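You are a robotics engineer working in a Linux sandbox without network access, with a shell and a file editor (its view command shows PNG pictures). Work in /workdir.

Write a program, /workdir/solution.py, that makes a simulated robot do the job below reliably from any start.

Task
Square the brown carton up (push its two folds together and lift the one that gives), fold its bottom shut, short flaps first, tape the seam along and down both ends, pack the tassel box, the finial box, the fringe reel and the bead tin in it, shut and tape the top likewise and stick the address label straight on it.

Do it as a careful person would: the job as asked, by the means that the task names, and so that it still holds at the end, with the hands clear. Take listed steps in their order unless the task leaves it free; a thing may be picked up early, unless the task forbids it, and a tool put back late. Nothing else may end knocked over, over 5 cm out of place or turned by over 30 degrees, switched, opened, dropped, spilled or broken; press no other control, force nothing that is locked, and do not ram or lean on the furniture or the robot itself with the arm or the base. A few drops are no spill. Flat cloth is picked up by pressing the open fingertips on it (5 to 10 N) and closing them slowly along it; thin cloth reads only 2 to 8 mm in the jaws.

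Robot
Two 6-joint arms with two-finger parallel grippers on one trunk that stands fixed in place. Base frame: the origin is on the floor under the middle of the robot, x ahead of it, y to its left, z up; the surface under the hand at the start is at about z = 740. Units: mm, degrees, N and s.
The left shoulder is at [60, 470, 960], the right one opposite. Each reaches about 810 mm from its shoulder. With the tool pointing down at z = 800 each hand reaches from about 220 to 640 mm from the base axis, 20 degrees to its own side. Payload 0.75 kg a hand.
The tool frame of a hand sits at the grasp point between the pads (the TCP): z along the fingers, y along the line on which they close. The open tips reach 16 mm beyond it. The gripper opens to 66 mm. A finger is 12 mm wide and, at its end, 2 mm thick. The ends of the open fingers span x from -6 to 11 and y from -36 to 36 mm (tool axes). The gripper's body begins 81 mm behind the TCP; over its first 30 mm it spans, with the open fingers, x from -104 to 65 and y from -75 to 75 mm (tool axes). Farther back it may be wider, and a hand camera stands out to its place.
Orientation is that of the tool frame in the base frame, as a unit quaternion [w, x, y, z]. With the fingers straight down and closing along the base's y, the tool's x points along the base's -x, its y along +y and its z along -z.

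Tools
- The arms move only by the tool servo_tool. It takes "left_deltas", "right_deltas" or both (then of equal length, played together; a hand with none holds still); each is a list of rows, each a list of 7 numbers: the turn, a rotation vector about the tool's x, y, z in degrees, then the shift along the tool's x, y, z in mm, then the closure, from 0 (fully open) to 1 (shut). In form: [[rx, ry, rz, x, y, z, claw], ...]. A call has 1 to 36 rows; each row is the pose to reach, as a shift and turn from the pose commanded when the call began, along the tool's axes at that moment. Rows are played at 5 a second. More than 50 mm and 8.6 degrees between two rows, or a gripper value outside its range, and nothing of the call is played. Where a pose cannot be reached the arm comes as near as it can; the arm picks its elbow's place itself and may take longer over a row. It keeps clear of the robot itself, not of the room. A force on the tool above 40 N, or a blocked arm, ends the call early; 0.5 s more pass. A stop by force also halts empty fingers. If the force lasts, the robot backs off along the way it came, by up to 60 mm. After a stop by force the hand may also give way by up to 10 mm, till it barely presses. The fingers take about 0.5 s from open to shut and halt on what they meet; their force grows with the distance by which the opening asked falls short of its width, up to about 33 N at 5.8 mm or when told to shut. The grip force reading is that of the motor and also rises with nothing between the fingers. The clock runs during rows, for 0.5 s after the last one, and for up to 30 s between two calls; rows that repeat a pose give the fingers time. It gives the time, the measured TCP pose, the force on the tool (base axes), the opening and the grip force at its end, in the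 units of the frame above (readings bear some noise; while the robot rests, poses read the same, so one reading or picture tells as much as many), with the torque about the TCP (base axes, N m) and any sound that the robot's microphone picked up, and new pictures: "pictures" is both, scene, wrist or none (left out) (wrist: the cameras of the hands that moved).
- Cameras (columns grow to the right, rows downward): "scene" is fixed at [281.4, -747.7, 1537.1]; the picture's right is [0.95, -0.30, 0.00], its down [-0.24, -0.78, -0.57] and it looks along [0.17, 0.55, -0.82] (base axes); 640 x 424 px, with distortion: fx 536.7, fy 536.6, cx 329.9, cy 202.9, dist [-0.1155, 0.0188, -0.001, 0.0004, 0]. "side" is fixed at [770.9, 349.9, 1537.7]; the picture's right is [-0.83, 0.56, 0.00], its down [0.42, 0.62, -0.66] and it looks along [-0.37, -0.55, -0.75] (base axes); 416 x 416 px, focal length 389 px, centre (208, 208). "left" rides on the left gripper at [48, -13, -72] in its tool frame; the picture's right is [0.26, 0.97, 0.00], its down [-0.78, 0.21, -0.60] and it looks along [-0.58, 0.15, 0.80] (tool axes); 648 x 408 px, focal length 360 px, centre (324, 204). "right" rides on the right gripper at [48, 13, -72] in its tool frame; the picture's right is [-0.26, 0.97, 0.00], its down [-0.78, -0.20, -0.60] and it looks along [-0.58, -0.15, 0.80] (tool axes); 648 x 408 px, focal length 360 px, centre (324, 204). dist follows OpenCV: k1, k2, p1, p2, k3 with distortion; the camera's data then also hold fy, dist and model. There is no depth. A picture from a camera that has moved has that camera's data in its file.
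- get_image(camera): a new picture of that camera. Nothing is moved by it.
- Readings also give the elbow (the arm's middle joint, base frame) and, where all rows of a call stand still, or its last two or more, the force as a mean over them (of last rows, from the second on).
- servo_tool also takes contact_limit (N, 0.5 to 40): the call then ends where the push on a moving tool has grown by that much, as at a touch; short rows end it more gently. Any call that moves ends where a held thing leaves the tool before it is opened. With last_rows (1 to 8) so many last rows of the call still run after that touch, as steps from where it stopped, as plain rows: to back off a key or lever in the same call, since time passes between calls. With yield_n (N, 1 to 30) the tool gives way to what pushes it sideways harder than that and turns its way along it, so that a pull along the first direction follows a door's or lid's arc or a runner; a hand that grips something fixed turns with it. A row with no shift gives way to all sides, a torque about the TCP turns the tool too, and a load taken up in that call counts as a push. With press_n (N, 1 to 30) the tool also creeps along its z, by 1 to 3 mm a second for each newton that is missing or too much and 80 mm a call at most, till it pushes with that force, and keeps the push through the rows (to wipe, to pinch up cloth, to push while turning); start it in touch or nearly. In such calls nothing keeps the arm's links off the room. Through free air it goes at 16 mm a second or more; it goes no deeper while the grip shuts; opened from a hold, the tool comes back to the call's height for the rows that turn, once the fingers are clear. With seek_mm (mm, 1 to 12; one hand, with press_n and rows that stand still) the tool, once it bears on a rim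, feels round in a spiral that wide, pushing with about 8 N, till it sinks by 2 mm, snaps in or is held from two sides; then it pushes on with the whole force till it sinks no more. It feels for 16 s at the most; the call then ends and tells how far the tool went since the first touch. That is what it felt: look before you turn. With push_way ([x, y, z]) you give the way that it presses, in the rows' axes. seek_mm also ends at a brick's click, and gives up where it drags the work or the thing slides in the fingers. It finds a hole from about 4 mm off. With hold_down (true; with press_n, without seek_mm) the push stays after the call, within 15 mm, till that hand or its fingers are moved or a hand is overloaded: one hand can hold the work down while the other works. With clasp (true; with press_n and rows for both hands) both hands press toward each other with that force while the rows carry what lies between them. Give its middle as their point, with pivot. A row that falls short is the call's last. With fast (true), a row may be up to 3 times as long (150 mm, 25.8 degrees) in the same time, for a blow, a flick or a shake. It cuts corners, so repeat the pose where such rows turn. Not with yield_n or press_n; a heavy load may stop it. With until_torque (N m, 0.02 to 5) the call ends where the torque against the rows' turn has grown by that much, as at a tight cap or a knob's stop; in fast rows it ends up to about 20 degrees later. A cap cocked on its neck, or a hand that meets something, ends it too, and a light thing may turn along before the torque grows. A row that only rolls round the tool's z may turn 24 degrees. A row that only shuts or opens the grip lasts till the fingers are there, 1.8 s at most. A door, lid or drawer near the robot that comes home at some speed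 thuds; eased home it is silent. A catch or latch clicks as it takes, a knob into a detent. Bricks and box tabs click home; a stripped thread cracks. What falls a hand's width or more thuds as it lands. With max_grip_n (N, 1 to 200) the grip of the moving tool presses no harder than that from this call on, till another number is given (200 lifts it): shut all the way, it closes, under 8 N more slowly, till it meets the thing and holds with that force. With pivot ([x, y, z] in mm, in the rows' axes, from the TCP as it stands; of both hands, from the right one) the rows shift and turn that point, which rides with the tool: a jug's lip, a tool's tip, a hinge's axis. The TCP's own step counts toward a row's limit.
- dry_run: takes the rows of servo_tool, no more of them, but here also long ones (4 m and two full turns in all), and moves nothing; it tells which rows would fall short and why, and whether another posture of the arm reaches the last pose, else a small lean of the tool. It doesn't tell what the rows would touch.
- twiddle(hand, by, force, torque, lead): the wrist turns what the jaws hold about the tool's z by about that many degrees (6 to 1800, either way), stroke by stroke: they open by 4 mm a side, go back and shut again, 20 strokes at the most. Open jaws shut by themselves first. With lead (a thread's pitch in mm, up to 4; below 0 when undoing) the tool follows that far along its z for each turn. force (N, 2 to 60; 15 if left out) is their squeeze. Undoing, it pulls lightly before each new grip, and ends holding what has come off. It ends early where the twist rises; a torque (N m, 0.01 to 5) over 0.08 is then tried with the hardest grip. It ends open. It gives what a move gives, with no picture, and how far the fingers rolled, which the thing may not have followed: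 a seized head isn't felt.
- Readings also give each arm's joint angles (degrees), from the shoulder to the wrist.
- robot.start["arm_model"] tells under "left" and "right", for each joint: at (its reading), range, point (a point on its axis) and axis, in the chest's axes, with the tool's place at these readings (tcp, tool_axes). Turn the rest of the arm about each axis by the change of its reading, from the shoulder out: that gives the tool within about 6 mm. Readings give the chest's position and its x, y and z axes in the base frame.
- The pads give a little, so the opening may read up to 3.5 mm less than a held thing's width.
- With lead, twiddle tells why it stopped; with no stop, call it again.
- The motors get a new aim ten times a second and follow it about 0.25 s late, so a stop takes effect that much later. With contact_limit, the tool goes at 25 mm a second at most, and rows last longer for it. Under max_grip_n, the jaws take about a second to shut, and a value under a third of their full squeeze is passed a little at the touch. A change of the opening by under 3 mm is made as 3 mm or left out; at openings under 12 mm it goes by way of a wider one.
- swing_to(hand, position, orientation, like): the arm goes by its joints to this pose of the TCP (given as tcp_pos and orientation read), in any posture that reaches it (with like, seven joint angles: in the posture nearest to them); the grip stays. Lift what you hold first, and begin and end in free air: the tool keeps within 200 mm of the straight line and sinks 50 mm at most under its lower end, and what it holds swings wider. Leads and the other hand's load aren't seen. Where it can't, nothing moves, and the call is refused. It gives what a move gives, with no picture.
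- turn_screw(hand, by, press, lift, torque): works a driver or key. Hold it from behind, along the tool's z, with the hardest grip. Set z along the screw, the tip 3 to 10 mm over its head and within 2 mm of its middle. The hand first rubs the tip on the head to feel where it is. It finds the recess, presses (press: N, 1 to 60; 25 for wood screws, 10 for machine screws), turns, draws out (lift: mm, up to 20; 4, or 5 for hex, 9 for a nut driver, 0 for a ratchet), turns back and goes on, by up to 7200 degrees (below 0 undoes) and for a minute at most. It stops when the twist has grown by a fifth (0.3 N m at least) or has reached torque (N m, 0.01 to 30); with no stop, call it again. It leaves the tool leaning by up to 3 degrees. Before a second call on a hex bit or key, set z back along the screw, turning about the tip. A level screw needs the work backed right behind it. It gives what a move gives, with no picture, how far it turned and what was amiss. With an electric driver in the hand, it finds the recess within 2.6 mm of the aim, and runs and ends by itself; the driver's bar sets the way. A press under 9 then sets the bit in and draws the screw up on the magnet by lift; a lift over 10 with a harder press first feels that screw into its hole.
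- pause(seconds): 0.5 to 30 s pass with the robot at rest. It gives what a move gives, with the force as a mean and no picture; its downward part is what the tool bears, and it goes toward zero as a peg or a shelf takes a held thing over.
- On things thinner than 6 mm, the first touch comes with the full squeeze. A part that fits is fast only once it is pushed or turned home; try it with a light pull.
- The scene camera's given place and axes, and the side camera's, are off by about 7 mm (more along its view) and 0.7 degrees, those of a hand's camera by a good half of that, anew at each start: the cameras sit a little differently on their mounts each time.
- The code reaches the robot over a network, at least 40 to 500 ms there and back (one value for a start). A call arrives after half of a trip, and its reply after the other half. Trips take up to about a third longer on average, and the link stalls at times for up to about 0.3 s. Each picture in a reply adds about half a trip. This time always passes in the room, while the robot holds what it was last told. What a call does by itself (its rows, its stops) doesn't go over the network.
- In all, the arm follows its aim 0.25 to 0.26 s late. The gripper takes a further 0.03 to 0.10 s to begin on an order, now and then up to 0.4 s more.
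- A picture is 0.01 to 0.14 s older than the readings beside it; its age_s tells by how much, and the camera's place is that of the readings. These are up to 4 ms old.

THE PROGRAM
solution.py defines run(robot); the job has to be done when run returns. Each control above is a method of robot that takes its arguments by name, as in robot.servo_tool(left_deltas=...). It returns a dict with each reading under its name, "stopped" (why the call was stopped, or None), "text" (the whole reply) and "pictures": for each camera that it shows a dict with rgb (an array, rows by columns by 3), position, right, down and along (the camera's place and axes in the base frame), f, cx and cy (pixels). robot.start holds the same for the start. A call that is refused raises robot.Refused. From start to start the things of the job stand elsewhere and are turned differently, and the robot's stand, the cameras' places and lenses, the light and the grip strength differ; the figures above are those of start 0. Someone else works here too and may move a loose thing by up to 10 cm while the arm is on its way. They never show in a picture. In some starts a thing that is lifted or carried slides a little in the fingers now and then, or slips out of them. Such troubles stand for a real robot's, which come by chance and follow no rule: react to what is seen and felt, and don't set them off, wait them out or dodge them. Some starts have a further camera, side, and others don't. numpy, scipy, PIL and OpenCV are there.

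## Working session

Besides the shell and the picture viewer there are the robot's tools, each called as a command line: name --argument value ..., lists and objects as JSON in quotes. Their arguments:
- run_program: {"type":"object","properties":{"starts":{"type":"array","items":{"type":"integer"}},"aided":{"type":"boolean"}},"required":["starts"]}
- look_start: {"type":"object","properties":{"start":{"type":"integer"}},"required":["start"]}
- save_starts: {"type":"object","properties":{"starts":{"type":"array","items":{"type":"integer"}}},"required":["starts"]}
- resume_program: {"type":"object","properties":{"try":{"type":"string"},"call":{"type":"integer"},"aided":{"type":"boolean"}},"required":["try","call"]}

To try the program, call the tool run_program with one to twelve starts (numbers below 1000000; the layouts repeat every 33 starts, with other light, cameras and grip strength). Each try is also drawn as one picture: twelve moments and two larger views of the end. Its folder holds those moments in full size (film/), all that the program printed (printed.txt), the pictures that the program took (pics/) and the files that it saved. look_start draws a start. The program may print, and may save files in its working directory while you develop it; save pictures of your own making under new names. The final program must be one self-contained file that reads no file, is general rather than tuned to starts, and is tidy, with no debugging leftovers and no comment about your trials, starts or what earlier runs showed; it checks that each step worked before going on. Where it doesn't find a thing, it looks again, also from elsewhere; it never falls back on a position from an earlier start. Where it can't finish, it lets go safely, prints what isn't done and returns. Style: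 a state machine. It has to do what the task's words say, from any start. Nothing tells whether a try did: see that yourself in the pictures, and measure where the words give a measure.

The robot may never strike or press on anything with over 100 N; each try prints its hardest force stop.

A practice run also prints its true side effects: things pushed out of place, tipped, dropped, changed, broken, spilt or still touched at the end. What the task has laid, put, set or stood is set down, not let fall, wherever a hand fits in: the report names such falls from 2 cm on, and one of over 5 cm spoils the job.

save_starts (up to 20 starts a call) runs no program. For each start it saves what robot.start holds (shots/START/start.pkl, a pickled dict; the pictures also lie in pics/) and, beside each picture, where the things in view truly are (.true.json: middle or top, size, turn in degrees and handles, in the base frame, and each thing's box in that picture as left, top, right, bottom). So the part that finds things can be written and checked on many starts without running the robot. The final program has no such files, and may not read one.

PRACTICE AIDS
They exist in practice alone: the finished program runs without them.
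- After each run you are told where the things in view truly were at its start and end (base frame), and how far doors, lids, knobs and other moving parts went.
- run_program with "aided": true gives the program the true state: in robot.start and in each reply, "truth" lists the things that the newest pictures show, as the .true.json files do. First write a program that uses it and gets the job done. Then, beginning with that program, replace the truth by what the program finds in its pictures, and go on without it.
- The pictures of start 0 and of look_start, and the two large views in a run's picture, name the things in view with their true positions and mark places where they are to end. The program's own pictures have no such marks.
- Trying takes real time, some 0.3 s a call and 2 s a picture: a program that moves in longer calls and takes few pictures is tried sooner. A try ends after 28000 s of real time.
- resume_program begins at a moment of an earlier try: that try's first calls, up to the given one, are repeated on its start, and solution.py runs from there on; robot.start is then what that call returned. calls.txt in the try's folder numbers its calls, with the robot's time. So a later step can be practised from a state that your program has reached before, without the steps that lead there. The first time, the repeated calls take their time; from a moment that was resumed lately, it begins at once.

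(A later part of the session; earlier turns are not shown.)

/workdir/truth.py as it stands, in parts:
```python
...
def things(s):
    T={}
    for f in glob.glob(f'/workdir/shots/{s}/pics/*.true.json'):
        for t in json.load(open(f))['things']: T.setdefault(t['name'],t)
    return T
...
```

```bash
cd /workdir && cat dev/dev.py dev/s1.py dev/off.py dry.py dev/col.py /tmp/dry2.py; cat truth.py
```

```text
# ---------------------------------------------------------------- dev helpers
import pickle, os, json
np.set_printoptions(precision=1,suppress=True,linewidth=200)
class Spy:
    "counts calls, keeps truth"
    def __init__(s,r): s.r=r; s.start=r.start; s.Refused=r.Refused; s.n=0; s.truth={}; s.fresh=set(); s.see(r.start); s.log=[]
    def see(s,r):
        if r.get('pictures'): s.fresh|={t['name'] for t in r.get('truth',[])}
        for t in r.get('truth',[]): s.truth[t['name']]=t
    def __getattr__(s,k):
        def f(**kw):
            s.n+=1; r=getattr(s.r,k)(**kw); s.see(r); s.last=r
            ex=[l for l in r['text'].split('\n') if not l.startswith(('time','left_','right_','chest','right joints','left joints','stops so far','taken'))]
            if ex: print('   !',s.n,k,[e[:170] for e in ex])
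            return r
        return f
class Dev:
    def __init__(s,robot,state=None,cal=None):
        s.spy=Spy(robot); s.mem={}
        if state:
            import glob
            st=pickle.load(open(glob.glob(f'/workdir/runs/{state[0]:03d}_*/st{state[1]}.pkl')[0],'rb')); s.spy.n=state[1]; s.spy.truth={**st['truth'],**s.spy.truth}; s.mem=st['mem']
            s.r=Robot.__new__(Robot); s.r.link=s.spy; s.r.heard=[]; s.r.things={'table':Box(Pose((500,0,640)),(2000,2000,100)),'platform':Box(Pose((0,0,783)),(215,700,50)),**unpack(st.get('things',{}))}; s.r.arms={h:Arm(h) for h in HANDS}; s.r.left,s.r.right=s.r.arms['left'],s.r.arms['right']
            for h in HANDS: s.r.arms[h].__dict__.update(unpack(st['arms'][h]))
            s.mem=unpack(s.mem)
        else:
            s.r=Robot(s.spy)
            if cal is not None:
                C=json.load(open('/workdir/dev/cal.json'))[str(cal)]
                for h in HANDS: s.r.arms[h].errors=vec(*C[h])
            for a in s.r.arms.values(): s.r.swing(a,a.read)
    @property
    def T(s): return s.spy.truth
    def save(s,tag=''):
        pickle.dump({'arms':{h:pack(a.__dict__) for h,a in s.r.arms.items()},'truth':s.spy.truth,'mem':pack(s.mem),'things':pack(s.r.things)},open(f'st{s.spy.n}.pkl','wb')); print('== checkpoint',s.spy.n,tag)
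    def show(s,hs=HANDS,tag=''):
        for h in hs:
            a=s.r.arms[h]; print(f'[{s.spy.n}] {tag} {h[0]} tip',a.pose((0,0,TIP)),'err',a.pose.p-a.aimed.p,rotvec_of(a.pose.R@a.aimed.R.T),'F',a.force,'gap',a.gap,'j',a.read.round().astype(int))
    def pic(s,*cams,tag=None):
        out=[]
        for c in cams:
            p=s.spy.get_image(camera=c)['pictures'][c]; out.append(p)
            cv2.imwrite(f'd{s.spy.n:04d}_{c}_{tag or ""}.jpg',p['rgb'][:,:,::-1],[1,95])
        if tag is not None: s.carton(tag)
        return out
    def carton(s,tag=''):
        T=s.T; fr=s.spy.fresh; c=T.get('brown carton',{}); i=T.get('brown carton inside',{})
        o=' '.join(''.join(w[0] for w in n[13:].replace(' flap','').split())+f"={t['now']:.0f}" for n,t in sorted(T.items()) if 'now' in t and n in fr and n.startswith('brown'))
        print(f'[{s.spy.n}] {tag} F',*((c.get('centre'),c.get('yaw'),c.get('tilt')) if 'brown carton' in fr else '?'),'in',i.get('top'),i.get('yaw'),o); s.spy.fresh=set()
def pack(x):
    if isinstance(x,dict): return {k:pack(v) for k,v in x.items()}
    if isinstance(x,(list,tuple)): return type(x)(pack(v) for v in x)
    if type(x).__module__==Pose.__module__ and hasattr(x,'__dict__') and not callable(getattr(x,'__func__',None)): return {'__cls':type(x).__name__,'d':pack(x.__dict__)}
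    return x
def unpack(x):
    if isinstance(x,dict):
        if '__cls' in x:
            o=globals()[x['__cls']].__new__(globals()[x['__cls']]); o.__dict__.update(unpack(x['d'])); return o
        return {k:unpack(v) for k,v in x.items()}
    if isinstance(x,(list,tuple)): return type(x)(unpack(v) for v in x)
    return x
SURVEY = (
    (((280, 230, 1300), (390, 0), 120), ((450, -510, 1300), (430, -400), -120)),
    (((280, 240, 1260), (370, 180), 90), ((330, -250, 1300), (510, -170), -120)),
    (((400, 20, 1010), (490, -110), 90), ((500, -380, 1180), (390, -110), -120)),
    (((490, 160, 1020), (410, -10), 120), ((390, -370, 1040), (490, -310), -150)),
    (((250, 320, 1000), (470, -100), -150), ((490, -200, 1010), (440, -120), 30)),
    (((350, 50, 1050), (450, 90), -120), ((270, -620, 1010), (400, -180), -120)),
    (((440, 340, 990), (450, -120), 150), ((250, -140, 990), (450, -230), 60)),
)
def run(robot):
    d=Dev(robot); r=d.r; out=[]
    r.things['low']=Box(Pose((500,0,780)),(400,900,45))
    r.things['leaflet']=Box(Pose((610,-250,740),rot_y(28))@Pose((100,0,150)),(100,350,150))
    for views in SURVEY:
        r.travel(**{h:[Way(view(r.arms[h],eye,(*t,TABLE),roll),OPENING)] for h,(eye,t,roll) in zip(HANDS,views)})
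        d.show()
        if hasattr(d,'dry'): continue
        for h in HANDS:
            p=d.spy.get_image(camera=h); r.note(p); o=r.arms[HANDS[h=='left']]
            out.append((h,r.arms[h].read,dict(p['pictures'][h]),o.read,p['time'] if 'time' in p else 0))
    if not hasattr(d,'dry'):
        pickle.dump((out,d.T),open('survey.pkl','wb')); print(out[-1][-1],list(p))
# offline: loads the sources
import glob,pickle,json,sys,time
_src=''.join(open(f).read()+'\n' for f in sorted(glob.glob('/workdir/src/[1-8]*.py')))
open('/tmp/off_src.py','w').write(_src); exec(compile(_src,'/tmp/off_src.py','exec'))
np.set_printoptions(precision=1,suppress=True,linewidth=220)
def overlay(shot,sightings,scale=1):
    im=np.ascontiguousarray((shot.rgb[:,:,::-1]*255).astype(np.uint8)); im[~shot.free]//=2
    im=cv2.resize(im,None,fx=scale,fy=scale,interpolation=cv2.INTER_CUBIC)
    for s in sightings:
        if s.shot is not shot or not len(s.found): continue
        P=shot.project(s.points(np.vstack(s.thing.parts())))
        for p,q,m in zip(P,s.found,s.misses()):
            a,b=[tuple(np.round(((x+.5)*scale-.5)*4).astype(int).tolist()) for x in(p,q)]
            cv2.line(im,a,b,(0,0,255),1,shift=2); cv2.circle(im,a,4,(0,255,0) if abs(m)<2 else (0,0,255),-1,shift=2)
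    return im
def sheet(ims,cols,out='/workdir/v/a.png',scale=1):
    ims=[cv2.resize(i,None,fx=scale,fy=scale,interpolation=cv2.INTER_AREA) for i in ims]
    while len(ims)%cols: ims.append(ims[0]*0)
    cv2.imwrite(out,np.vstack([np.hstack(ims[i:i+cols]) for i in range(0,len(ims),cols)]))
NOBALLS=(np.zeros((0,3)),np.zeros(0))
def survey(s,run=54):
    out,T=pickle.load(open(f'/workdir/runs/{run:03d}_start{s}/survey.pkl','rb')); arms={h:Arm(h) for h in HANDS}; shots=[]
    for h,q,p,oq,_ in out:
        a=arms[h]; a.read=q; o=arms[HANDS[h=='left']]; shots.append(Shot(a,p,o.balls(oq)))
    return arms,shots,T
STARTS=(18,1,4,6,7,9,20,21)
def calibrated(s):
    arms,shots,T=survey(s); E,V=pickle.load(open('/tmp/cal54.pkl','rb'))[s]
    for h in HANDS: arms[h].errors=E[h].copy()
    return arms,shots,T,V
TN={'label':'address label','carton':'brown carton','tape gun':'red tape gun',**{g:g for g in GOODS}}
def report(th,T):
    o=[]
    for n,t in th.items():
        if TN[n] not in T: continue
        u=T[TN[n]]; dy=wrap(t.values[2]-u['yaw']-{'carton':180,'label':90}.get(n,0),180 if 'box' in n else 360) if t.spread[2]>1 else 0
        o.append(f'{n[:4]} {t.values[0]-u["centre"][0]:.0f} {t.values[1]-u["centre"][1]:.0f} {dy:.1f}')
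    return ' | '.join(o)
# dry.py files... : runs the experiment offline with the clearance model
import sys,glob,os
src=''.join(open(f).read()+'\n' for f in sorted(glob.glob('/workdir/src/[1-8]*.py'))+['/workdir/dev/dev.py','/workdir/dev/col.py']+[a for a in sys.argv[1:] if a.endswith('.py')])
open('/tmp/dry_src.py','w').write(src); exec(compile(src,'/tmp/dry_src.py','exec'))
_init=Dev.__init__
def init(s,*a,**k):
    global D
    _init(s,*a,**k); offline(s); D=s
Dev.__init__=init
try: run(FakeLink())
except Trouble as e: print('TROUBLE',e)
idx=[int(a) for a in sys.argv[1:] if not a.endswith('.py')]
if idx: draw([D.frames[i] for i in idx])
# ---------------------------------------------------------------- offline clearance model
def _box(lo,hi,step=10):
    ax=[np.linspace(a,b,max(2,int(np.ceil((b-a)/step))+1)) for a,b in zip(lo,hi)]
    g=np.stack(np.meshgrid(*ax,indexing='ij'),-1); m=np.zeros(g.shape[:3],bool); m[[0,-1]]=1; m[:,[0,-1]]=1; m[:,:,[0,-1]]=1
    return g[m]
_BODY={'rail':_box((-22,-75,-111),(22,75,-81)),'d405':_box((-104,-24,-135),(-25,24,-81)),'cam':_box((22,-35,-105),(65,35,-62)),'motor':_box((-25,-30,-200),(30,30,-111))}
def hand_points(gap):
    P=dict(_BODY); f=[]
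    for z in np.linspace(16,-81,14):
        t=(16-z)/97
        for s in (1,-1):
            for x in np.linspace(-6-14*t,6+14*t,3):
                for y in (gap/2,gap/2+2+20*t): f.append((x,s*y,z))
    f=np.array(f); P['tip']=f[f[:,2]>10]; P['finger']=f[f[:,2]<=10]
    return P
def arm_points(arm,q):
    ax,pts,tool=arm.chain(q+arm.errors[:6]); out=[]
    for a,b in ((pts[1],pts[2]),(pts[2],pts[3])):
        d=unit(b-a); R=axes_zy(d,ax[1])
        for t in np.linspace(0,1,16):
            for an in range(0,360,45): out.append(a+t*(b-a)+30*R@heading(an)+arm.errors[6:9])
    return np.array(out)
def carton_plates(K,theta=90,fl=None):
    "K: origin walls' centre, ex->left wall, ey->back, ez->top; fl: flap angles inward"
    fl=fl or {}; c,s=cos_sin(theta); w=vec(-c,s,0)*173.5; e=vec(243.5,0,0); out={}
    for n,mid,along,L in (('f',-w/2,vec(1,0,0),240),('r',-e/2,-unit(w),170),('b',w/2,vec(-1,0,0),240),('l',e/2,unit(w),170)):
        inn=np.cross(UP,along); R=np.column_stack([along,inn,UP])
        out[n+'w']=(K@Pose(mid,R),vec(L/2,1.75,50.5))
        for t,sg in (('t',1),('b',-1)):
            a=fl.get(n+t,0); Rf=R@rot_x(-sg*a)
            out[n+t]=(K@Pose(mid+sg*(51 if L>200 else 47)*UP+sg*42.5*Rf[:,2],Rf),vec(L/2-3,1.75,42.5))
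    return out
def box_dist(P,pose,half):
    d=np.abs(pose.inverse()(P))-half
    return np.linalg.norm(np.maximum(d,0),axis=1)+np.minimum(d.max(1),0)
class FakeLink:
    class Refused(Exception): pass
    start={}
    def __getattr__(s,k): return lambda **kw:{'stopped':None,'text':'','pictures':{kw.get('camera'):{'rgb':np.zeros((4,4,3),np.uint8)}}}
def offline(d,limit=12):
    "turns a Dev into a dry one; d.obst() gives {name:(pose,half)}"
    r=d.r; d.dry=True; d.frames=[]; d.extra={}
    def obst():
        o={'table':(Pose((500,0,640)),vec(2000,2000,100)),'platform':(Pose((0,0,783)),vec(215,700,50))}; o.update(d.extra)
        if d.mem.get('K') is not None and not d.mem.get('held'): o.update(carton_plates(d.mem['K'],d.mem.get('th',90),d.mem.get('fl')))
        return o
    def move(*legs,speed=200.,spin=37.,may_stop=False,**kw):
        arms,rows=r.plan(legs,speed,spin); worst={}; O=obst(); room={}; assert spin<=39 and speed<=220
        for i,row in enumerate(rows):
            for a in arms: a.goal,a.gap_goal,a.push=row[a.name]; a.read=a.goal; a.gap=a.gap_goal; room[a.name[0]]=min(room.get(a.name[0],99),round(a.room(a.goal))); room[a.name[0]+'5']=min(room.get(a.name[0]+'5',99),round(abs(a.goal[4])))
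            cl={}
            for a in r.arms.values():
                T=a.aimed; cl[a.name]={k:T(v) for k,v in hand_points(a.gap_goal).items()}; cl[a.name]['arm']=arm_points(a,a.goal)
                for k,v in getattr(a,'carry',{}).items(): cl[a.name][k]=T(v)
                for k,P in cl[a.name].items():
                    for n,(p,h) in O.items():
                        if a in arms:
                            x=box_dist(P,p,h).min(); key=f'{a.name[0]}.{k}/{n}'
                            if x<(limit if k not in('tip','finger') else 2) and x<worst.get(key,(99,))[0]: worst[key]=(round(x),i)
            from scipy.spatial import cKDTree
            for k,P in cl['left'].items():
                tr=cKDTree(P)
                for k2,Q in cl['right'].items():
                    x=tr.query(Q,distance_upper_bound=30)[0].min()
                    if x<worst.get(f'l.{k}/r.{k2}',(20,))[0]: worst[f'l.{k}/r.{k2}']=(round(x),i)
        d.spy.n+=(len(rows)+35)//36
        print(f'~{d.spy.n} rows {len(rows)} room {room}',' '.join(f'{k}:{v[0]}@{v[1]}' for k,v in sorted(worst.items(),key=lambda kv:kv[1])[:9]))
        d.frames.append(({a.name:(a,a.goal,a.gap_goal) for a in r.arms.values()},O))
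        return {'stopped':None}
    def swing(a,q): move({a.name:Way(q)})
    r.move=move; r.swing=swing
    d.pic=lambda *a,**k:None; d.save=lambda *a,**k:None; d.show=lambda hs=HANDS,tag='':print('   j',*[r.arms[h].goal.round().astype(int) for h in hs])
def draw(frames,out='/workdir/v/a.png',centre=(400,-50,900),scale=0.62):
    views=[np.array([[0,-1,0],[-1,0,0.]]),np.array([[0,-1,0],[0,0,-1.]]),np.array([[1,0,0],[0,0,-1.]])]; cols=[]
    for arms,O in frames:
        col=[]
        for V in views:
            im=np.full((330,400,3),255,np.uint8); pr=lambda P:((np.asarray(P)-centre)@V.T*scale+(200,165)).round().astype(int)
            for n,(p,h) in O.items():
                C=pr(p(np.array([[i,j,k] for i in(-1,1) for j in(-1,1) for k in(-1,1)])*h))
                for i in range(8):
                    for b in(1,2,4):
                        if not i&b: cv2.line(im,tuple(map(int,C[i])),tuple(map(int,C[i|b])),(30,110,170) if len(n)==2 else (150,150,150),1)
            for h,(a,q,gap) in arms.items():
                T=a.true_pose(q); c=(200,0,0) if h=='left' else (0,0,200)
                for P in [T(v) for v in [*hand_points(gap).values(),*getattr(a,'carry',{}).values()]]+[arm_points(a,q)]:
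                    for u,v in pr(P):
                        if 0<=u<400 and 0<=v<330: im[v,u]=c
            cv2.rectangle(im,(0,0),(399,329),(0,0,0)); col.append(im)
        cols.append(np.hstack(col))
    cv2.imwrite(out,np.vstack(cols))
def gun_points():
    a=np.radians(np.arange(0,360,15)); ring=lambda x,y,r,zs:np.array([(x+r*np.cos(t),y+r*np.sin(t),z) for t in a for z in zs])
    return {'roll':ring(32,7.5,55,(-29,0,25)),'roller':ring(141.5,-50.5,12,(-25,0,25)),'handle':_box((-153,-30,-15),(-30,-4,15)),'plate':_box((0,-55,-29),(135,-22,-26))}
import sys,pickle
sys.argv=['x','dev/g.py','dev/s1.py']
src=open('/workdir/dry.py').read().replace('try: run(FakeLink())','FakeLink.start=pickle.load(open("/workdir/shots/%s/start.pkl","rb")); Robot.swing=lambda s,a,q:None\ntry: run(FakeLink())'%3)
exec(src)
import json,glob,pickle,sys
def things(s):
    T={}
    for f in glob.glob(f'/workdir/shots/{s}/pics/*.true.json'):
        for t in json.load(open(f))['things']: T.setdefault(t['name'],t)
    return T
if __name__=='__main__':
    for s in range(33):
        T=things(s)
        if not T: continue
        st=pickle.load(open(f'shots/{s}/start.pkl','rb'))
        print(s,list(st['pictures']),st['chest position'],st['chest axes'][0],st['left_tcp_pos'],st['right_tcp_pos'])
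        for n,t in T.items():
            if 'flap' in n or 'wall' in n: continue
            print('   ',n,t.get('centre',t.get('top')),t.get('size'),t.get('yaw'),t.get('tilt'),t.get('foot_top_z'),t.get('handles',''))
```

```bash
cd /workdir && cat dev/g.py dev/e1.py dev/e2.py dev/e3.py; ls runs | head -80 | tr '\n' ' '; ls runs/015_*; python3 - <<'E'
from truth import things
for s in range(23):
    T=things(s)
    def f(n):
        t=T.get(n)
        return '%4.0f %4.0f %4.0f'%(t['centre'][0],t['centre'][1],t['yaw']) if t else '   -    -    -'
    lf=[n for n in T if 'leaf' in n or 'card' in n and 'carton' not in n]
    print('%2d'%s,' | '.join(f(n) for n in ['brown carton','tassel box','finial box','fringe reel','bead tin','address label','red tape gun']+lf[:1]))
print(list(things(18)))
E
```

```text
def gun(d):
    g=d.T['red tape gun']; return {k:g[k] for k in ('centre','yaw','tilt','handles')}
def gun_at(p,az,phi):
    u=heading(az); c,s=cos_sin(phi); R=np.column_stack([-(c*u+s*UP),-s*u+c*UP,np.cross(UP,u)]); return Pose(vec(*p)-R@ROLLER,R)
def frame(d):
    i=d.T['brown carton inside']; C=Pose(vec(*i['top'])*vec(1,1,0),rot_z(i['yaw']+90)); return Pose(C((45,0,0)),C.R)
def lying(C,theta):
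    c,s=cos_sin(theta); return C@Pose((0,-85*c,TABLE+2+83*s),np.array([[0,0,1],[1,0,0],[0,1,0.]]))
def cl(K,s,beta=0,out=0,push=0,dy=0,dz=0,flip=1,gap=66):
    c,sn=cos_sin(beta); ax=axes_zy((-s*c,0,sn),(0,flip,0))
    return Way(K@tip_at((s*(123.5+6*abs(sn)+out),dy,dz),ax),gap=gap,push=-s*push*K.R[:,0])
def two(K,**k): return {'left':cl(K,1,**k),'right':cl(K,-1,**k)}
def fold_tip(S,az,a,r=55,lean=35,roll=0,off=0,side=0,gap=None,push=0):
    "S: frame at the middle of the opening (z=long hinge level), x along seam; az: inward direction of the flap in S"
    n=heading(az); short=az%180==0; h=-n*(120 if short else 85)+(-4*UP if short else 0); c,s=cos_sin(a); o=-c*n+s*UP
    return Way(S@tip_at(h+r*(s*n+c*UP)+(3.5+off)*o+side*np.cross(UP,n),aim(az,lean,roll)),gap=gap,push=-push*S.R@o)
def long_tip(S,sg,a,x,axes,r=55,off=0,shift=0,gap=None,push=0):
    "long flap on the side sg*y of S; axes in S; shift: TCP ahead of the touching tip"
    n=vec(0,-sg,0); c,s=cos_sin(a); o=-c*n+s*UP
    return Way(S@tip_at(vec(x,0,0)-85*n+r*(s*n+c*UP)+(3.5+off)*o+shift*n,axes),gap=gap,push=-push*S.R@o)
def up(w,z): return Way(w.pose.shifted(z*UP),gap=w.gap)
def felt(a):
    "force that the tip exerts, from the joints' deflection"
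    ax,pts,tool=a.chain(a.goal); J=np.cross(ax,tool((0,0,TIP))-pts)/1000; w=1/DRAG
    return a.push+np.linalg.lstsq((J*GIVE[:,None])*w[:,None],(a.goal-a.read)*w,rcond=None)[0]
def frc(d,tag=''): print(f'[{d.spy.n}] {tag}',*[f'{h[0]} err {a.pose((0,0,TIP))-a.aimed((0,0,TIP))} felt {felt(a)}' for h,a in d.r.arms.items()])
def gun_true(d):
    g=d.T['red tape gun']; return vec(*g['centre']),vec(*g['handles'][0])
def gun_report(d,tag,cams=('scene',)):
    if hasattr(d,"dry"): return
    R=d.r.right; d.pic(*cams,tag=tag); G=R.pose@d.mem['grip'].inverse(); A=R.aimed@d.mem['grip'].inverse(); S=d.mem['S']; c,h=gun_true(d)
    print('     roller',S.inverse()(G(ROLLER)),'aim',S.inverse()(A(ROLLER)),'slip',G.inverse()(c),G.inverse()(h)-vec(-94,-17,0),'F',R.force,'gap',R.gap,[ (n,t.get('centre'),t.get('size')) for n,t in d.T.items() if 'tape' in n and 'gun' not in n])
def gun_report(d,tag,cams=('side',)):
    if hasattr(d,"dry"): return
    R=d.r.right; d.pic(*cams,tag=None); G=R.pose@d.mem['grip'].inverse(); A=R.aimed@d.mem['grip'].inverse(); S=d.mem['S']; c,h=gun_true(d)
    v=G.inverse()(h)-G.inverse()(c); a=azimuth(-v)-azimuth((94,17)); b=np.degrees(np.arcsin(v[2]/95.5)); T=G@Pose(G.inverse()(c),rot_z(a)@rot_y(b)); T_=d.T; i=T_['brown carton inside']
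    print(f'[{d.spy.n}]',tag,'roller true',S.inverse()(T(ROLLER)),'hand',S.inverse()(G(ROLLER)),'aim',S.inverse()(A(ROLLER)),'pry %.0f %.0f'%(a,b),'F',S.R.T@R.force,'gap',R.gap,'in',i['top'],i['yaw'],[round(T_['brown carton '+n+' flap']['now']) for n in ('front bottom','back bottom')],[n for n in T_ if 'tape' in n and 'gun' not in n])
def setK(d,K,**fl): d.mem.update(K=K,th=90,held=0,fl=fl)
def up_(C,az,z=876): return Pose((*C,z),rot_z(az)@rot_x(180))
def trueK(d,K):
    if hasattr(d,'dry'): return K
    i=d.T['brown carton inside']; return up_(i['top'][:2],i['yaw']+180)
def look_at(arm,target,towards,lean,dist):
    "tool pose whose camera looks at target from dist, view direction aim(towards,lean)"
    s=arm.side; along=unit((-.58,-.15*s,.8)); right=unit((-.26*s,.97,0)); cam=Pose((48,13*s,-72),np.column_stack([right,np.cross(along,right),along]))
    A=aim(towards,lean); view=Pose(vec(*target)-dist*A[:,2],A@rot_z(90)@rot_x(-18))
    return view@cam.inverse()
P_=lambda x,y,z,az,ro:Pose((x,y,z),rot_z(az)@rot_x(ro))
def true_good(d,n):
    t=d.T[n]; return Pose((*t['centre'][:2],TABLE),rot_z(t['yaw']))
def true_up(d,K):
    if hasattr(d,'dry'): return K
    i=d.T['brown carton inside']; y=K.yaw+wrap(i['yaw']-K.yaw,180); return Pose((*i['top'][:2],K.p[2]),rot_z(y-K.yaw)@K.R)
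def goods(d): print('   ',[(n[:4],d.T[n]['centre'],d.T[n]['yaw'],d.T[n]['tilt']) for n in GOODS])
def run(robot):
    d=Dev(robot,state=(7,16)); r=d.r; L,R=r.left,r.right
    X=435; yl=5; yh=-235
    R0=aim(90,10)
    r.go(R,Way(R.joints_for(tip_at((X,yh-185,860),R0))),tip_at((X,yh-185,760),R0)); r.go(R,tip_at((X,yh-185,745),R0),speed=40); d.show(['right'])
    r.go(R,tip_at((X,yh-130,745),R0),speed=60); d.pic('side',tag='pushed')
    c=vec(*d.T['brown carton']['centre']); X=c[0]; yl=c[1]+120; yh=c[1]-120
    RL=aim(-90,25); RR=aim(90,35)
    def both(l,rr,**k): r.move({'left':Way(tip_at(l,RL),**k),'right':Way(tip_at(rr,RR))},speed=60)
    r.move({'left':Way(L.joints_for(tip_at((X-15,yl+15,860),RL)))})
    for z in (770,750,747,744):
        both((X-15,yl+15,z),(X,yh-185,z)); d.show(tag=str(z))
    both((X-15,yl+15,747),(X,yh-185,747)); d.save()
    both((X-15,yl+1,747),(X,yh-163,747)); d.show(); d.pic('right','side',tag='push')
    for th0,th1 in ((2,12),(12,30),(30,60),(60,90),(90,110)):
        r.go(R,*[tip_at((X,yh-160*np.cos(np.radians(t))+3,743+160*np.sin(np.radians(t))),RR) for t in np.linspace(th0,th1,8)[1:]]); d.show(['right']); d.pic('side',tag=str(th1)); d.save()
    r.go(R,R.aimed.shifted(vec(0,-200,30)),speed=75); d.pic('scene','side',tag='off')
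    d.spy.pause(seconds=10); d.pic('side',tag='later')
def run(robot):
    d=Dev(robot,state=(32,176)); r=d.r; L,R=r.left,r.right; S=d.mem['S']; grip=d.mem['grip']
    def w(x,z,phi,n=0,f=0,t=0):
        c,s=cos_sin(n); return Way(gun_at(S((x,3,z+4)),93,phi)@grip,push=S.R@(f*vec(c,0,-s)+t*vec(s,0,c)))
    def say(tag): print(f'[{d.spy.n}]',tag,S.inverse()((R.pose@grip.inverse())(ROLLER)))
    r.go(R,w(-134,-25,95,0,3,1),w(-134,-5,95,0,3,1),w(-128,6,95,35,3,1),speed=30); say('notch')
    r.go(R,w(-124,15,95,0,2,0),w(-116,13,95,90,3,1),speed=20); say('down')
    for x in (-110,-103,-96,-88,-80):
        r.go(R,w(x,12,95,90,3,1),speed=30); say(f'x{x}')
    r.go(R,w(-80,22,95),w(-40,22,95),speed=30); say('hop')
    r.go(R,w(-40,12,95,90,3,0),speed=30); say('land')
    r.go(R,w(-20,12,95,90,3,1),speed=30); gun_report(d,'on')
    r.go(L,Way(L.aimed.shifted(30*UP)),Way(L.aimed.shifted(vec(-20,230,130))),speed=150)
    r.go(R,w(30,12,110,90,3,1),w(70,22,120),speed=40); say('120')
    for phi in (130,138):
        r.go(R,w(70+phi-120,22,phi),speed=40); say(f'{phi}')
    for x in (110,130,150):
        r.go(R,w(x,22,138),speed=40); say(f'{x}')
    r.go(R,w(150,70,130),speed=60); say('up')
    r.go(R,w(150,130,120),speed=60); gun_report(d,'up',('side','scene'))
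def lab(d,tag,cams=('side',)):
    if hasattr(d,'dry'): return
    d.pic(*cams); t=d.T['address label']; L=d.r.left; G=d.mem['spot'].inverse()
    print(f'[{d.spy.n}]',tag,G(t['centre']),wrap(t['yaw']+90-d.mem['spot'].yaw),t['tilt'],t['foot_top_z'],[k for k in t if k not in('name','box','centre','yaw','tilt','foot_top_z','size')],'R',G(d.r.right.pose((0,0,TIP))),felt(d.r.right))
def run(robot):
    d=Dev(robot,state=(51,359)); r=d.r; L,R=r.left,r.right; E=d.mem['K']=Pose((403,-135.5,792),rot_z(132.5)); S=seam_of(E); place_carton(r,E,0); R.carry={}
    Lb=Pose((540,130,815),rot_z(0)); spot=d.mem['spot']=S@LABEL_SPOT
    g=label_grip(r,Lb,spot); print(azimuth(g.R[:,2]),g.R[:,1])
    take_label(r,Lb,g); stick_label(r,spot,g,lambda t:lab(d,t))
    r.set_gap(R,66,1); r.travel(right=[look_at(R,spot.p,90,35,220)]); lab(d,'end',('right','side')); d.save()
003_start0 004_start0 005_start18 006_start1 006_start18 007_start18 008_start18 009_start18 010_start18 011_start18 012_start18 013_start18 014_start18 015_start18 016_start18 017_start18 018_start18 019_start18 020_start18 021_start18 022_start18 023_start18 024_start18 025_start18 026_start18 027_start18 028_start18 029_start18 030_start18 031_start18 032_start18 033_start18 034_start18 035_start18 036_start18 037_start18 038_start18 039_start18 040_start18 041_start18 042_start18 043_start18 044_start18 045_start18 046_start18 047_start18 048_start18 049_start18 050_start18 051_start18 052_start18 053_start18 054_start1 054_start18 054_start20 054_start21 054_start4 054_start6 054_start7 054_start9 calls.txt
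d0101_side_135.jpg
d0103_side_back.jpg
d0105_side_back.jpg
d0107_side_back.jpg
d0109_side_back.jpg
d0111_side_off.jpg
d0113_side_later.jpg
film
film.png
pics
printed.txt
solution.py
st111.pkl
 0  435 -215  -90 |  320  -10   -2 |  403   46   93 |  416  -36   -8 |  416  168  120 |  540   30  -90 |    -    -    -
 1  485 -115  -90 |  329   63  105 |  423  146 -171 |  537   74  151 |  382  258 -120 |  531  193  -78 |    -    -    -
 2    -    -    - |  284    7   96 |  383   15 -130 |  376  284 -137 |  343  122  140 |  510   83 -111 |    -    -    -
 3  386 -198  -74 |  387  140   95 |  305    8 -101 |  281  139   21 |  426   30  106 |  524  100  -82 |    -    -    -
 4  484 -269  -79 |  321 -124   -1 |  307   62   97 |  505  170   -1 |  411   60   74 |  515   11  -87 |    -    -    -
 5  485 -165  -90 |  337    8   41 |  376  153 -154 |  458   59   89 |  528  212   35 |  590   80  -90 |    -    -    -
 6  409 -126  -73 |  350   70 -109 |  370  190 -118 |  504   56   79 |  479  147  157 |  617  153  -56 |    -    -    - |  752 -176  -96
 7  461 -154  -98 |  345   42  170 |  318  248   74 |  439   51  179 |  434  249  -46 |  546  135  -65 |  485 -524   -4
 8    -    -    - |  447  123  -85 |  339  137  140 |  474   19  -69 |  457  229   92 |  590   80  -90 |    -    -    -
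 9  554 -282  -81 |  414  -39  142 |  413  156 -126 |  323  133 -106 |  548   14   92 |  629  -56  -92 |    -    -    -
10  485 -165  -90 |  346    2 -172 |  375  125    3 |  489   -3   93 |  409  202  -25 |  590   80  -90 |    -    -    -
11  362 -247  -94 |  318   35  -85 |  367  208  102 |  466  -31  -88 |  419  108  124 |  574   25  -71 |    -    -    -
12  435 -215  -90 |  320  -10   -2 |  325   75    3 |  303  159  -68 |  405  177  175 |  540   30  -90 |    -    -    -
13  443 -169  -89 |  393  243  -72 |  361   32  -76 |  445    4 -127 |  447  101  -93 |  576   50  -71 |    -    -    -
14  402 -228  -81 |  303  -23  -83 |  299   90 -127 |  419  -32   16 |  392  109  -77 |  541   40 -122 |    -    -    -
15    -    -    - |  286   13   88 |  379   65   19 |  445  -21   -8 |  445  197  -27 |  573   32  -83 |    -    -    -
16  361 -197  -76 |  317    7   57 |  318  140  -17 |  426   39 -143 |  419  237  -19 |  559   98  -79 |    -    -    -
17  425 -108  -88 |  306   80  -57 |  469  182  -80 |  482   82  108 |  311  283  -62 |  579  127  -79 |    -    -    -
18  435 -115  -90 |  305  103  164 |  437  223 -154 |  431   52   13 |  343  252 -142 |  540  130  -90 |    -    -    -
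19  414 -144  -70 |  308  151   73 |  297  273   95 |  405  111   97 |  456  207 -106 |  568  132 -107 |    -    -    -
20  394 -109  -94 |  310  131   99 |  355  305   37 |  401  105 -123 |  222  140  107 |  522  163  -76 |    -    -    -
21  438  -93  -85 |  400  104  -61 |  382  303  -83 |  528  102 -174 |  487  220  124 |  598  219  -76 |    -    -    -
22  488 -203  -90 |  344  185  -87 |  306  -26 -134 |  427  154  146 |  440  -11  -25 |  552   68  -64 |    -    -    -
['brown carton', 'tassel box', 'brown carton inside', 'finial box', 'fringe reel', 'bead tin', 'address label', 'brown carton front bottom flap', 'brown carton left wall', 'brown carton left bottom flap', 'brown carton back wall', 'brown carton back bottom flap', 'brown carton left top flap', 'brown carton front top flap', 'brown carton back top flap', 'label feeder']
```

```bash
cd /workdir && for r in 011 013 014 015; do echo "#### $r"; awk '/^def run\(robot\)/{f=1} f' runs/${r}_start18/solution.py; done; echo; cat runs/015_start18/printed.txt | cut -c1-220 | head -40; cat runs/013_start18/printed.txt | cut -c1-220 | head -30
```

```text
#### 011
def run(robot):
    d=Dev(robot,state=(10,51)); r=d.r; L,R=r.left,r.right
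    X=443; yh=-188; RR=aim(90,15); RL=aim(-85,38,-90)
    r.go(L,L.aimed.shifted(vec(-50,10,20)),L.aimed.shifted(vec(-60,10,130)),Way(L.joints_for(tip_at((395,62,860),RL)),gap=0),tip_at((395,62,760),RL),tip_at((395,57,744),RL))
    d.show(['left']); d.pic('side',tag='ready')
    def at(t,k=8,z=0): return tip_at((X-20,yh-170*np.cos(np.radians(t))+k,741+170*np.sin(np.radians(t))+z),RR)
    r.go(R,at(12,-20,60),at(12,-20),at(12))
    def arc(th0,th1,**k):
        r.go(R,*[at(t,**k) for t in np.linspace(th0,th1,5)[1:]]); d.show(); d.pic('side',tag=str(th1)); d.save()
    arc(12,40);arc(40,70,k=12);arc(70,90,k=15,z=-4)
    arc(90,70,k=12);arc(70,50);arc(50,30)
    r.go(R,R.aimed.shifted(vec(0,-80,30)),speed=75); d.show(); d.pic('side',tag='off'); d.save()


#### 013
def run(robot):
    d=Dev(robot,state=(12,75)); r=d.r; L,R=r.left,r.right
    RL=aim(-85,38,-90)
    r.go(L,L.aimed.shifted(vec(-30,20,20)),L.aimed.shifted(vec(-50,40,140)))
    R0=aim(90,0)
    r.go(R,tip_at((447,-200,900),R0),tip_at((447,-200,790),R0))
    r.go(R,Way(tip_at((447,-200,752),R0),push=(0,0,-8)),speed=60)
    r.go(R,Way(tip_at((355,-305,752),R0),push=(0,0,-8)),speed=60); d.show(['right'])
    r.go(R,R.pose.shifted(vec(0,10,130))); d.pic('side',tag='dragged')
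    C=frame(d); A=C.yaw
    RL=aim(-85+A,38,-90); RR=aim(90+A,25,90)
    r.go(L,tip_at(C((-10,135,860)),RL),tip_at(C((-10,135,760)),RL),tip_at(C((-10,124,744)),RL))
    def at(t,k=8,z=0,lean=25):
        RR=aim(90+A,lean,90); low=C((0,-120-170*np.cos(np.radians(t))+k,738+170*np.sin(np.radians(t))+z))
        return tip_at(low+RR[:,1]*30*np.sign(RR[2,1]),RR)
    r.go(R,Way(R.joints_for(at(34,-20,70)),gap=60),at(34,-20),at(34)); d.save()
    def arc(th0,th1,**k):
        r.go(R,*[at(t,**k) for t in np.linspace(th0,th1,5)[1:]]); d.show(); d.pic('side',tag=str(th1)); d.save()
    arc(34,70,k=10);arc(70,92,k=12,z=-4)
    r.go(R,Way(at(92,8,-10,10),push=(0,0,-14))); d.show(); d.pic('side','scene',tag='press')
    r.go(L,L.aimed.shifted(vec(-30,60,20)),L.aimed.shifted(vec(-80,200,160))); d.pic('side',tag='leftoff'); d.save()
    for t0,t1 in((92,120),(120,145),(145,165)):
        r.go(R,*[Way(at(t,8,3,3),push=(0,0,-14)) for t in np.linspace(t0,t1,5)[1:]]); d.show(['right']); d.pic('side',tag=str(t1)); d.save()
    r.go(R,*[Way(at(t,8,6,3)) for t in np.linspace(165,100,8)[1:]]); d.pic('side',tag='100')
    r.go(R,R.aimed.shifted(vec(0,-40,50)),speed=75); d.pic('side',tag='off'); d.save()


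#### 014
def run(robot):
    d=Dev(robot,state=(13,83)); r=d.r; L,R=r.left,r.right
    C=frame(d); A=C.yaw
    def at(t,k=8,z=0,lean=25):
        RR=aim(90+A,lean,90); low=C((0,-120-170*np.cos(np.radians(t))+k,738+170*np.sin(np.radians(t))+z))
        return tip_at(low+RR[:,1]*30*np.sign(RR[2,1]),RR)
    r.go(R,at(2,-15,60),at(2,-15,5),at(2,8,5),speed=60); d.show(); d.save()
    def arc(th0,th1,**k):
        r.go(R,*[at(t,**k) for t in np.linspace(th0,th1,5)[1:]]); d.show(); d.pic('side',tag=str(th1)); d.save()
    arc(2,15,k=10,z=5)
    arc(15,40,k=10,z=3)
    if d.T['brown carton left wall']['now']<10: return
    arc(40,70,k=10);arc(70,92,k=12,z=-4)
    r.go(R,Way(at(92,8,-10,10),push=(0,0,-10))); d.show(); d.pic('side','scene',tag='press')
    r.go(L,L.aimed.shifted(vec(-30,60,20)),L.aimed.shifted(vec(-80,200,160))); d.pic('side',tag='leftoff'); d.save()
    for t0,t1 in((92,120),(120,145),(145,165)):
        r.go(R,*[Way(at(t,8,3,3),push=(0,0,-10)) for t in np.linspace(t0,t1,5)[1:]]); d.show(['right']); d.pic('side',tag=str(t1)); d.save()
    r.go(R,*[Way(at(t,8,6,3)) for t in np.linspace(165,100,8)[1:]]); d.pic('side',tag='100')
    r.go(R,R.aimed.shifted(vec(0,-40,50)),speed=75); d.pic('side',tag='off'); d.save()


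#### 015
def run(robot):
    d=Dev(robot,state=(14,99)); r=d.r; L,R=r.left,r.right
    r.go(R,Way(R.aimed.shifted(vec(0,15,-18)),push=(0,0,-10))); d.show(['right']); d.pic('side',tag='135')
    for i in range(4):
        r.go(R,Way(R.aimed.shifted(vec(0,-20,14)))); d.show(['right']); d.pic('side',tag='back')
    r.go(R,R.aimed.shifted(vec(0,-40,50)),speed=75); d.pic('side',tag='off'); d.save()
    d.spy.pause(seconds=20); d.pic('side',tag='later')



[100]  r tip [ 362.4 -132.2  867.7] err [ 0.5 -3.2 -4.1] [-0.9  0.4 -0.2] F [-7.  -9.4  6.9] gap 60.1 j [48 23 92  1 61 50]
[101] 135 F [361.0, -159.0, 742.0] -91.0 0 in [317.0, -158.0, 828.0] -91.0 bb=0 bt=0 bw=45 fb=0 ft=0 lw=135 rb=0 rt=0 rw=135
[102]  r tip [ 363.3 -147.5  885.1] err [ 1.3  1.4 -0.7] [-0.1  0.1 -0. ] F [ 7.   8.2 -1.1] gap 60.1 j [47 20 94  1 62 48]
[103] back F [362.0, -158.0, 742.0] -91.0 0 in [317.0, -157.0, 828.0] -91.0 bb=0 bt=0 bw=54 fb=0 ft=0 lw=126 rb=0 rt=0 rw=126
[104]  r tip [ 362.3 -167.8  899.5] err [ 0.3  1.  -0.2] [-0.   0.3 -0.1] F [ 7.5  7.3 -1.1] gap 60.1 j [45 16 97  2 63 46]
[105] back F [361.0, -155.0, 742.0] -91.0 0 in [317.0, -154.0, 828.0] -91.0 bb=0 bt=0 bw=63 fb=0 ft=0 lb=0 lt=-0 lw=117 rb=0
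[106]  r tip [ 363.7 -186.9  913.4] err [ 1.7  1.9 -0.3] [ 0.1 -0.1  0. ] F [ 7.   7.8 -0.9] gap 60.1 j [43 13 99  2 64 44]
[107] back F [361.0, -154.0, 742.0] -91.0 0 in [316.0, -153.0, 828.0] -91.0 bb=0 bt=0 bw=74 fb=0 ft=0 lb=0 lt=-0 lw=106 rb=0
[108]  r tip [ 362.3 -206.9  928.3] err [0.3 1.9 0.5] [0.2 0.  0. ] F [ 8.   7.9 -0.5] gap 60.1 j [ 41   9 101   2  66  42]
[109] back F [361.0, -154.0, 742.0] -91.0 0 in [316.0, -153.0, 828.0] -91.0 bb=0 bt=0 bw=98 fb=0 ft=0 lb=0 lt=-0 lw=82 rb=0
[111] off F [361.0, -154.0, 742.0] -91.0 0 in [316.0, -153.0, 828.0] -91.0 bb=0 bt=0 bw=106 fb=0 ft=0 lb=0 lt=-0 lw=74 rb=0
== checkpoint 111 
[113] later F [361.0, -154.0, 742.0] -91.0 0 in [316.0, -153.0, 828.0] -91.0 bb=0 bt=0 bw=106 fb=0 ft=0 lb=0 lt=-0 lw=74 rb=0
[79]  r tip [ 358.1 -302.2  753.6] err [3.  2.8 1.6] [ 0.3 -0.2  0.3] F [7.1 6.8 1.8] gap 65.8 j [ 30  22 124  -1  32 -60]
[81] dragged F [362.0, -147.0, 742.0] -91.0 0 in [317.0, -146.0, 828.0] -91.0 bb=0 bt=0 bw=177 fb=0 ft=0 lb=0 lt=0 lw=3 rb=0 rt=0 rw=3
== checkpoint 83 
[84]  l tip [356.3 -23.  746.8] err [ 2.1 -0.4  2.8] [ 0.  -0.4 -0.4] F [-4.8  5.4  3.9] gap 0.0 j [51 44 91 64 24 -1]
[84]  r tip [ 358.6 -286.7  909.9] err [-0.9  1.  -0.5] [-0.1  0.   0.1] F [-0.8 -0.7 -5.9] gap 60.1 j [ 18  -2 124  29  52   3]
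[85] 70 F [362.0, -147.0, 742.0] -91.0 0 in [317.0, -146.0, 828.0] -91.0 bb=0 bt=0 bw=177 fb=0 ft=0 lb=0 lt=0 lw=3 rw=3
== checkpoint 85 
[86]  l tip [356.  -22.7 745.8] err [ 1.9 -0.1  1.8] [ 0.1 -0.3 -0.4] F [-2.6  5.7  3.6] gap 0.0 j [51 44 91 64 24 -1]
[86]  r tip [ 359.4 -222.5  916.3] err [-1.2 -0.8 -0.3] [-0.2  0.3  0.2] F [-6.7 -5.  -0.3] gap 60.1 j [ 29   2 117  27  50  14]
[87] 92 F [362.0, -147.0, 742.0] -91.0 0 in [317.0, -146.0, 828.0] -91.0 bb=0 bt=0 bw=177 fb=0 ft=0 lb=0 lt=0 lw=3 rw=3
== checkpoint 87 
[88]  l tip [356.  -22.7 745.8] err [ 1.9 -0.1  1.8] [ 0.1 -0.3 -0.4] F [-3.3  4.6  3.8] gap 0.0 j [51 44 91 64 24 -1]
[88]  r tip [ 356.  -228.6  892.6] err [ -4.3  -5.  -10.5] [-1.1  1.3 -0. ] F [-7.4 -5.9 -0.9] gap 60.1 j [ 36   7 112   8  55  33]
[90] press F [362.0, -147.0, 742.0] -91.0 0 in [317.0, -146.0, 828.0] -91.0 bb=0 bt=0 bw=177 fb=0 ft=0 lb=0 lt=0 lw=3 rw=3
[92] leftoff F [362.0, -147.0, 742.0] -91.0 0 in [317.0, -146.0, 828.0] -91.0 bb=0 bt=0 bw=177 fb=0 ft=0 lb=0 lt=0 lw=3 rw=3
== checkpoint 92 
[93]  r tip [ 358.2 -147.8  878.4] err [ -3.5  -3.5 -11.4] [-1.4  1.3  0.1] F [-6.7 -8.9 -0.4] gap 60.1 j [47 21 94  1 63 48]
[94] 120 F [362.0, -147.0, 742.0] -91.0 0 in [317.0, -146.0, 828.0] -91.0 bb=0 bt=0 bw=177 fb=0 ft=0 lb=0 lt=0 lw=3 rw=3
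== checkpoint 94 
[95]  r tip [360.4 -96.  828.2] err [ -2.3  -5.9 -11.9] [-1.8  1.2 -0.1] F [-7.2 -9.3  1.7] gap 60.1 j [52 32 86  1 60 52]
[96] 145 F [362.0, -147.0, 742.0] -91.0 0 in [317.0, -146.0, 828.0] -91.0 bb=0 bt=0 bw=177 fb=0 ft=0 lb=0 lt=0 lw=3 rw=3
== checkpoint 96 
[97]  r tip [360.4 -73.6 774.7] err [ -2.8  -8.5 -11.8] [-1.7  1.   0.1] F [-6.3 -9.9  2. ] gap 60.1 j [53 40 82  1 55 54]
[98] 165 F [362.0, -147.0, 742.0] -91.0 0 in [317.0, -146.0, 828.0] -91.0 bb=0 bt=0 bw=177 fb=0 ft=0 lb=0 lt=0 lw=3 rw=3
== checkpoint 98 
[100] 100 F [362.0, -147.0, 742.0] -91.0 0 in [317.0, -146.0, 828.0] -91.0 bb=0 bt=0 bw=177 fb=0 ft=0 lb=0 lt=0 lw=3 rw=3
[102] off F [362.0, -147.0, 742.0] -91.0 0 in [317.0, -146.0, 828.0] -91.0 bb=0 bt=0 bw=177 fb=0 ft=0 lw=3 rb=0 rt=0 rw=3
== checkpoint 102 
```

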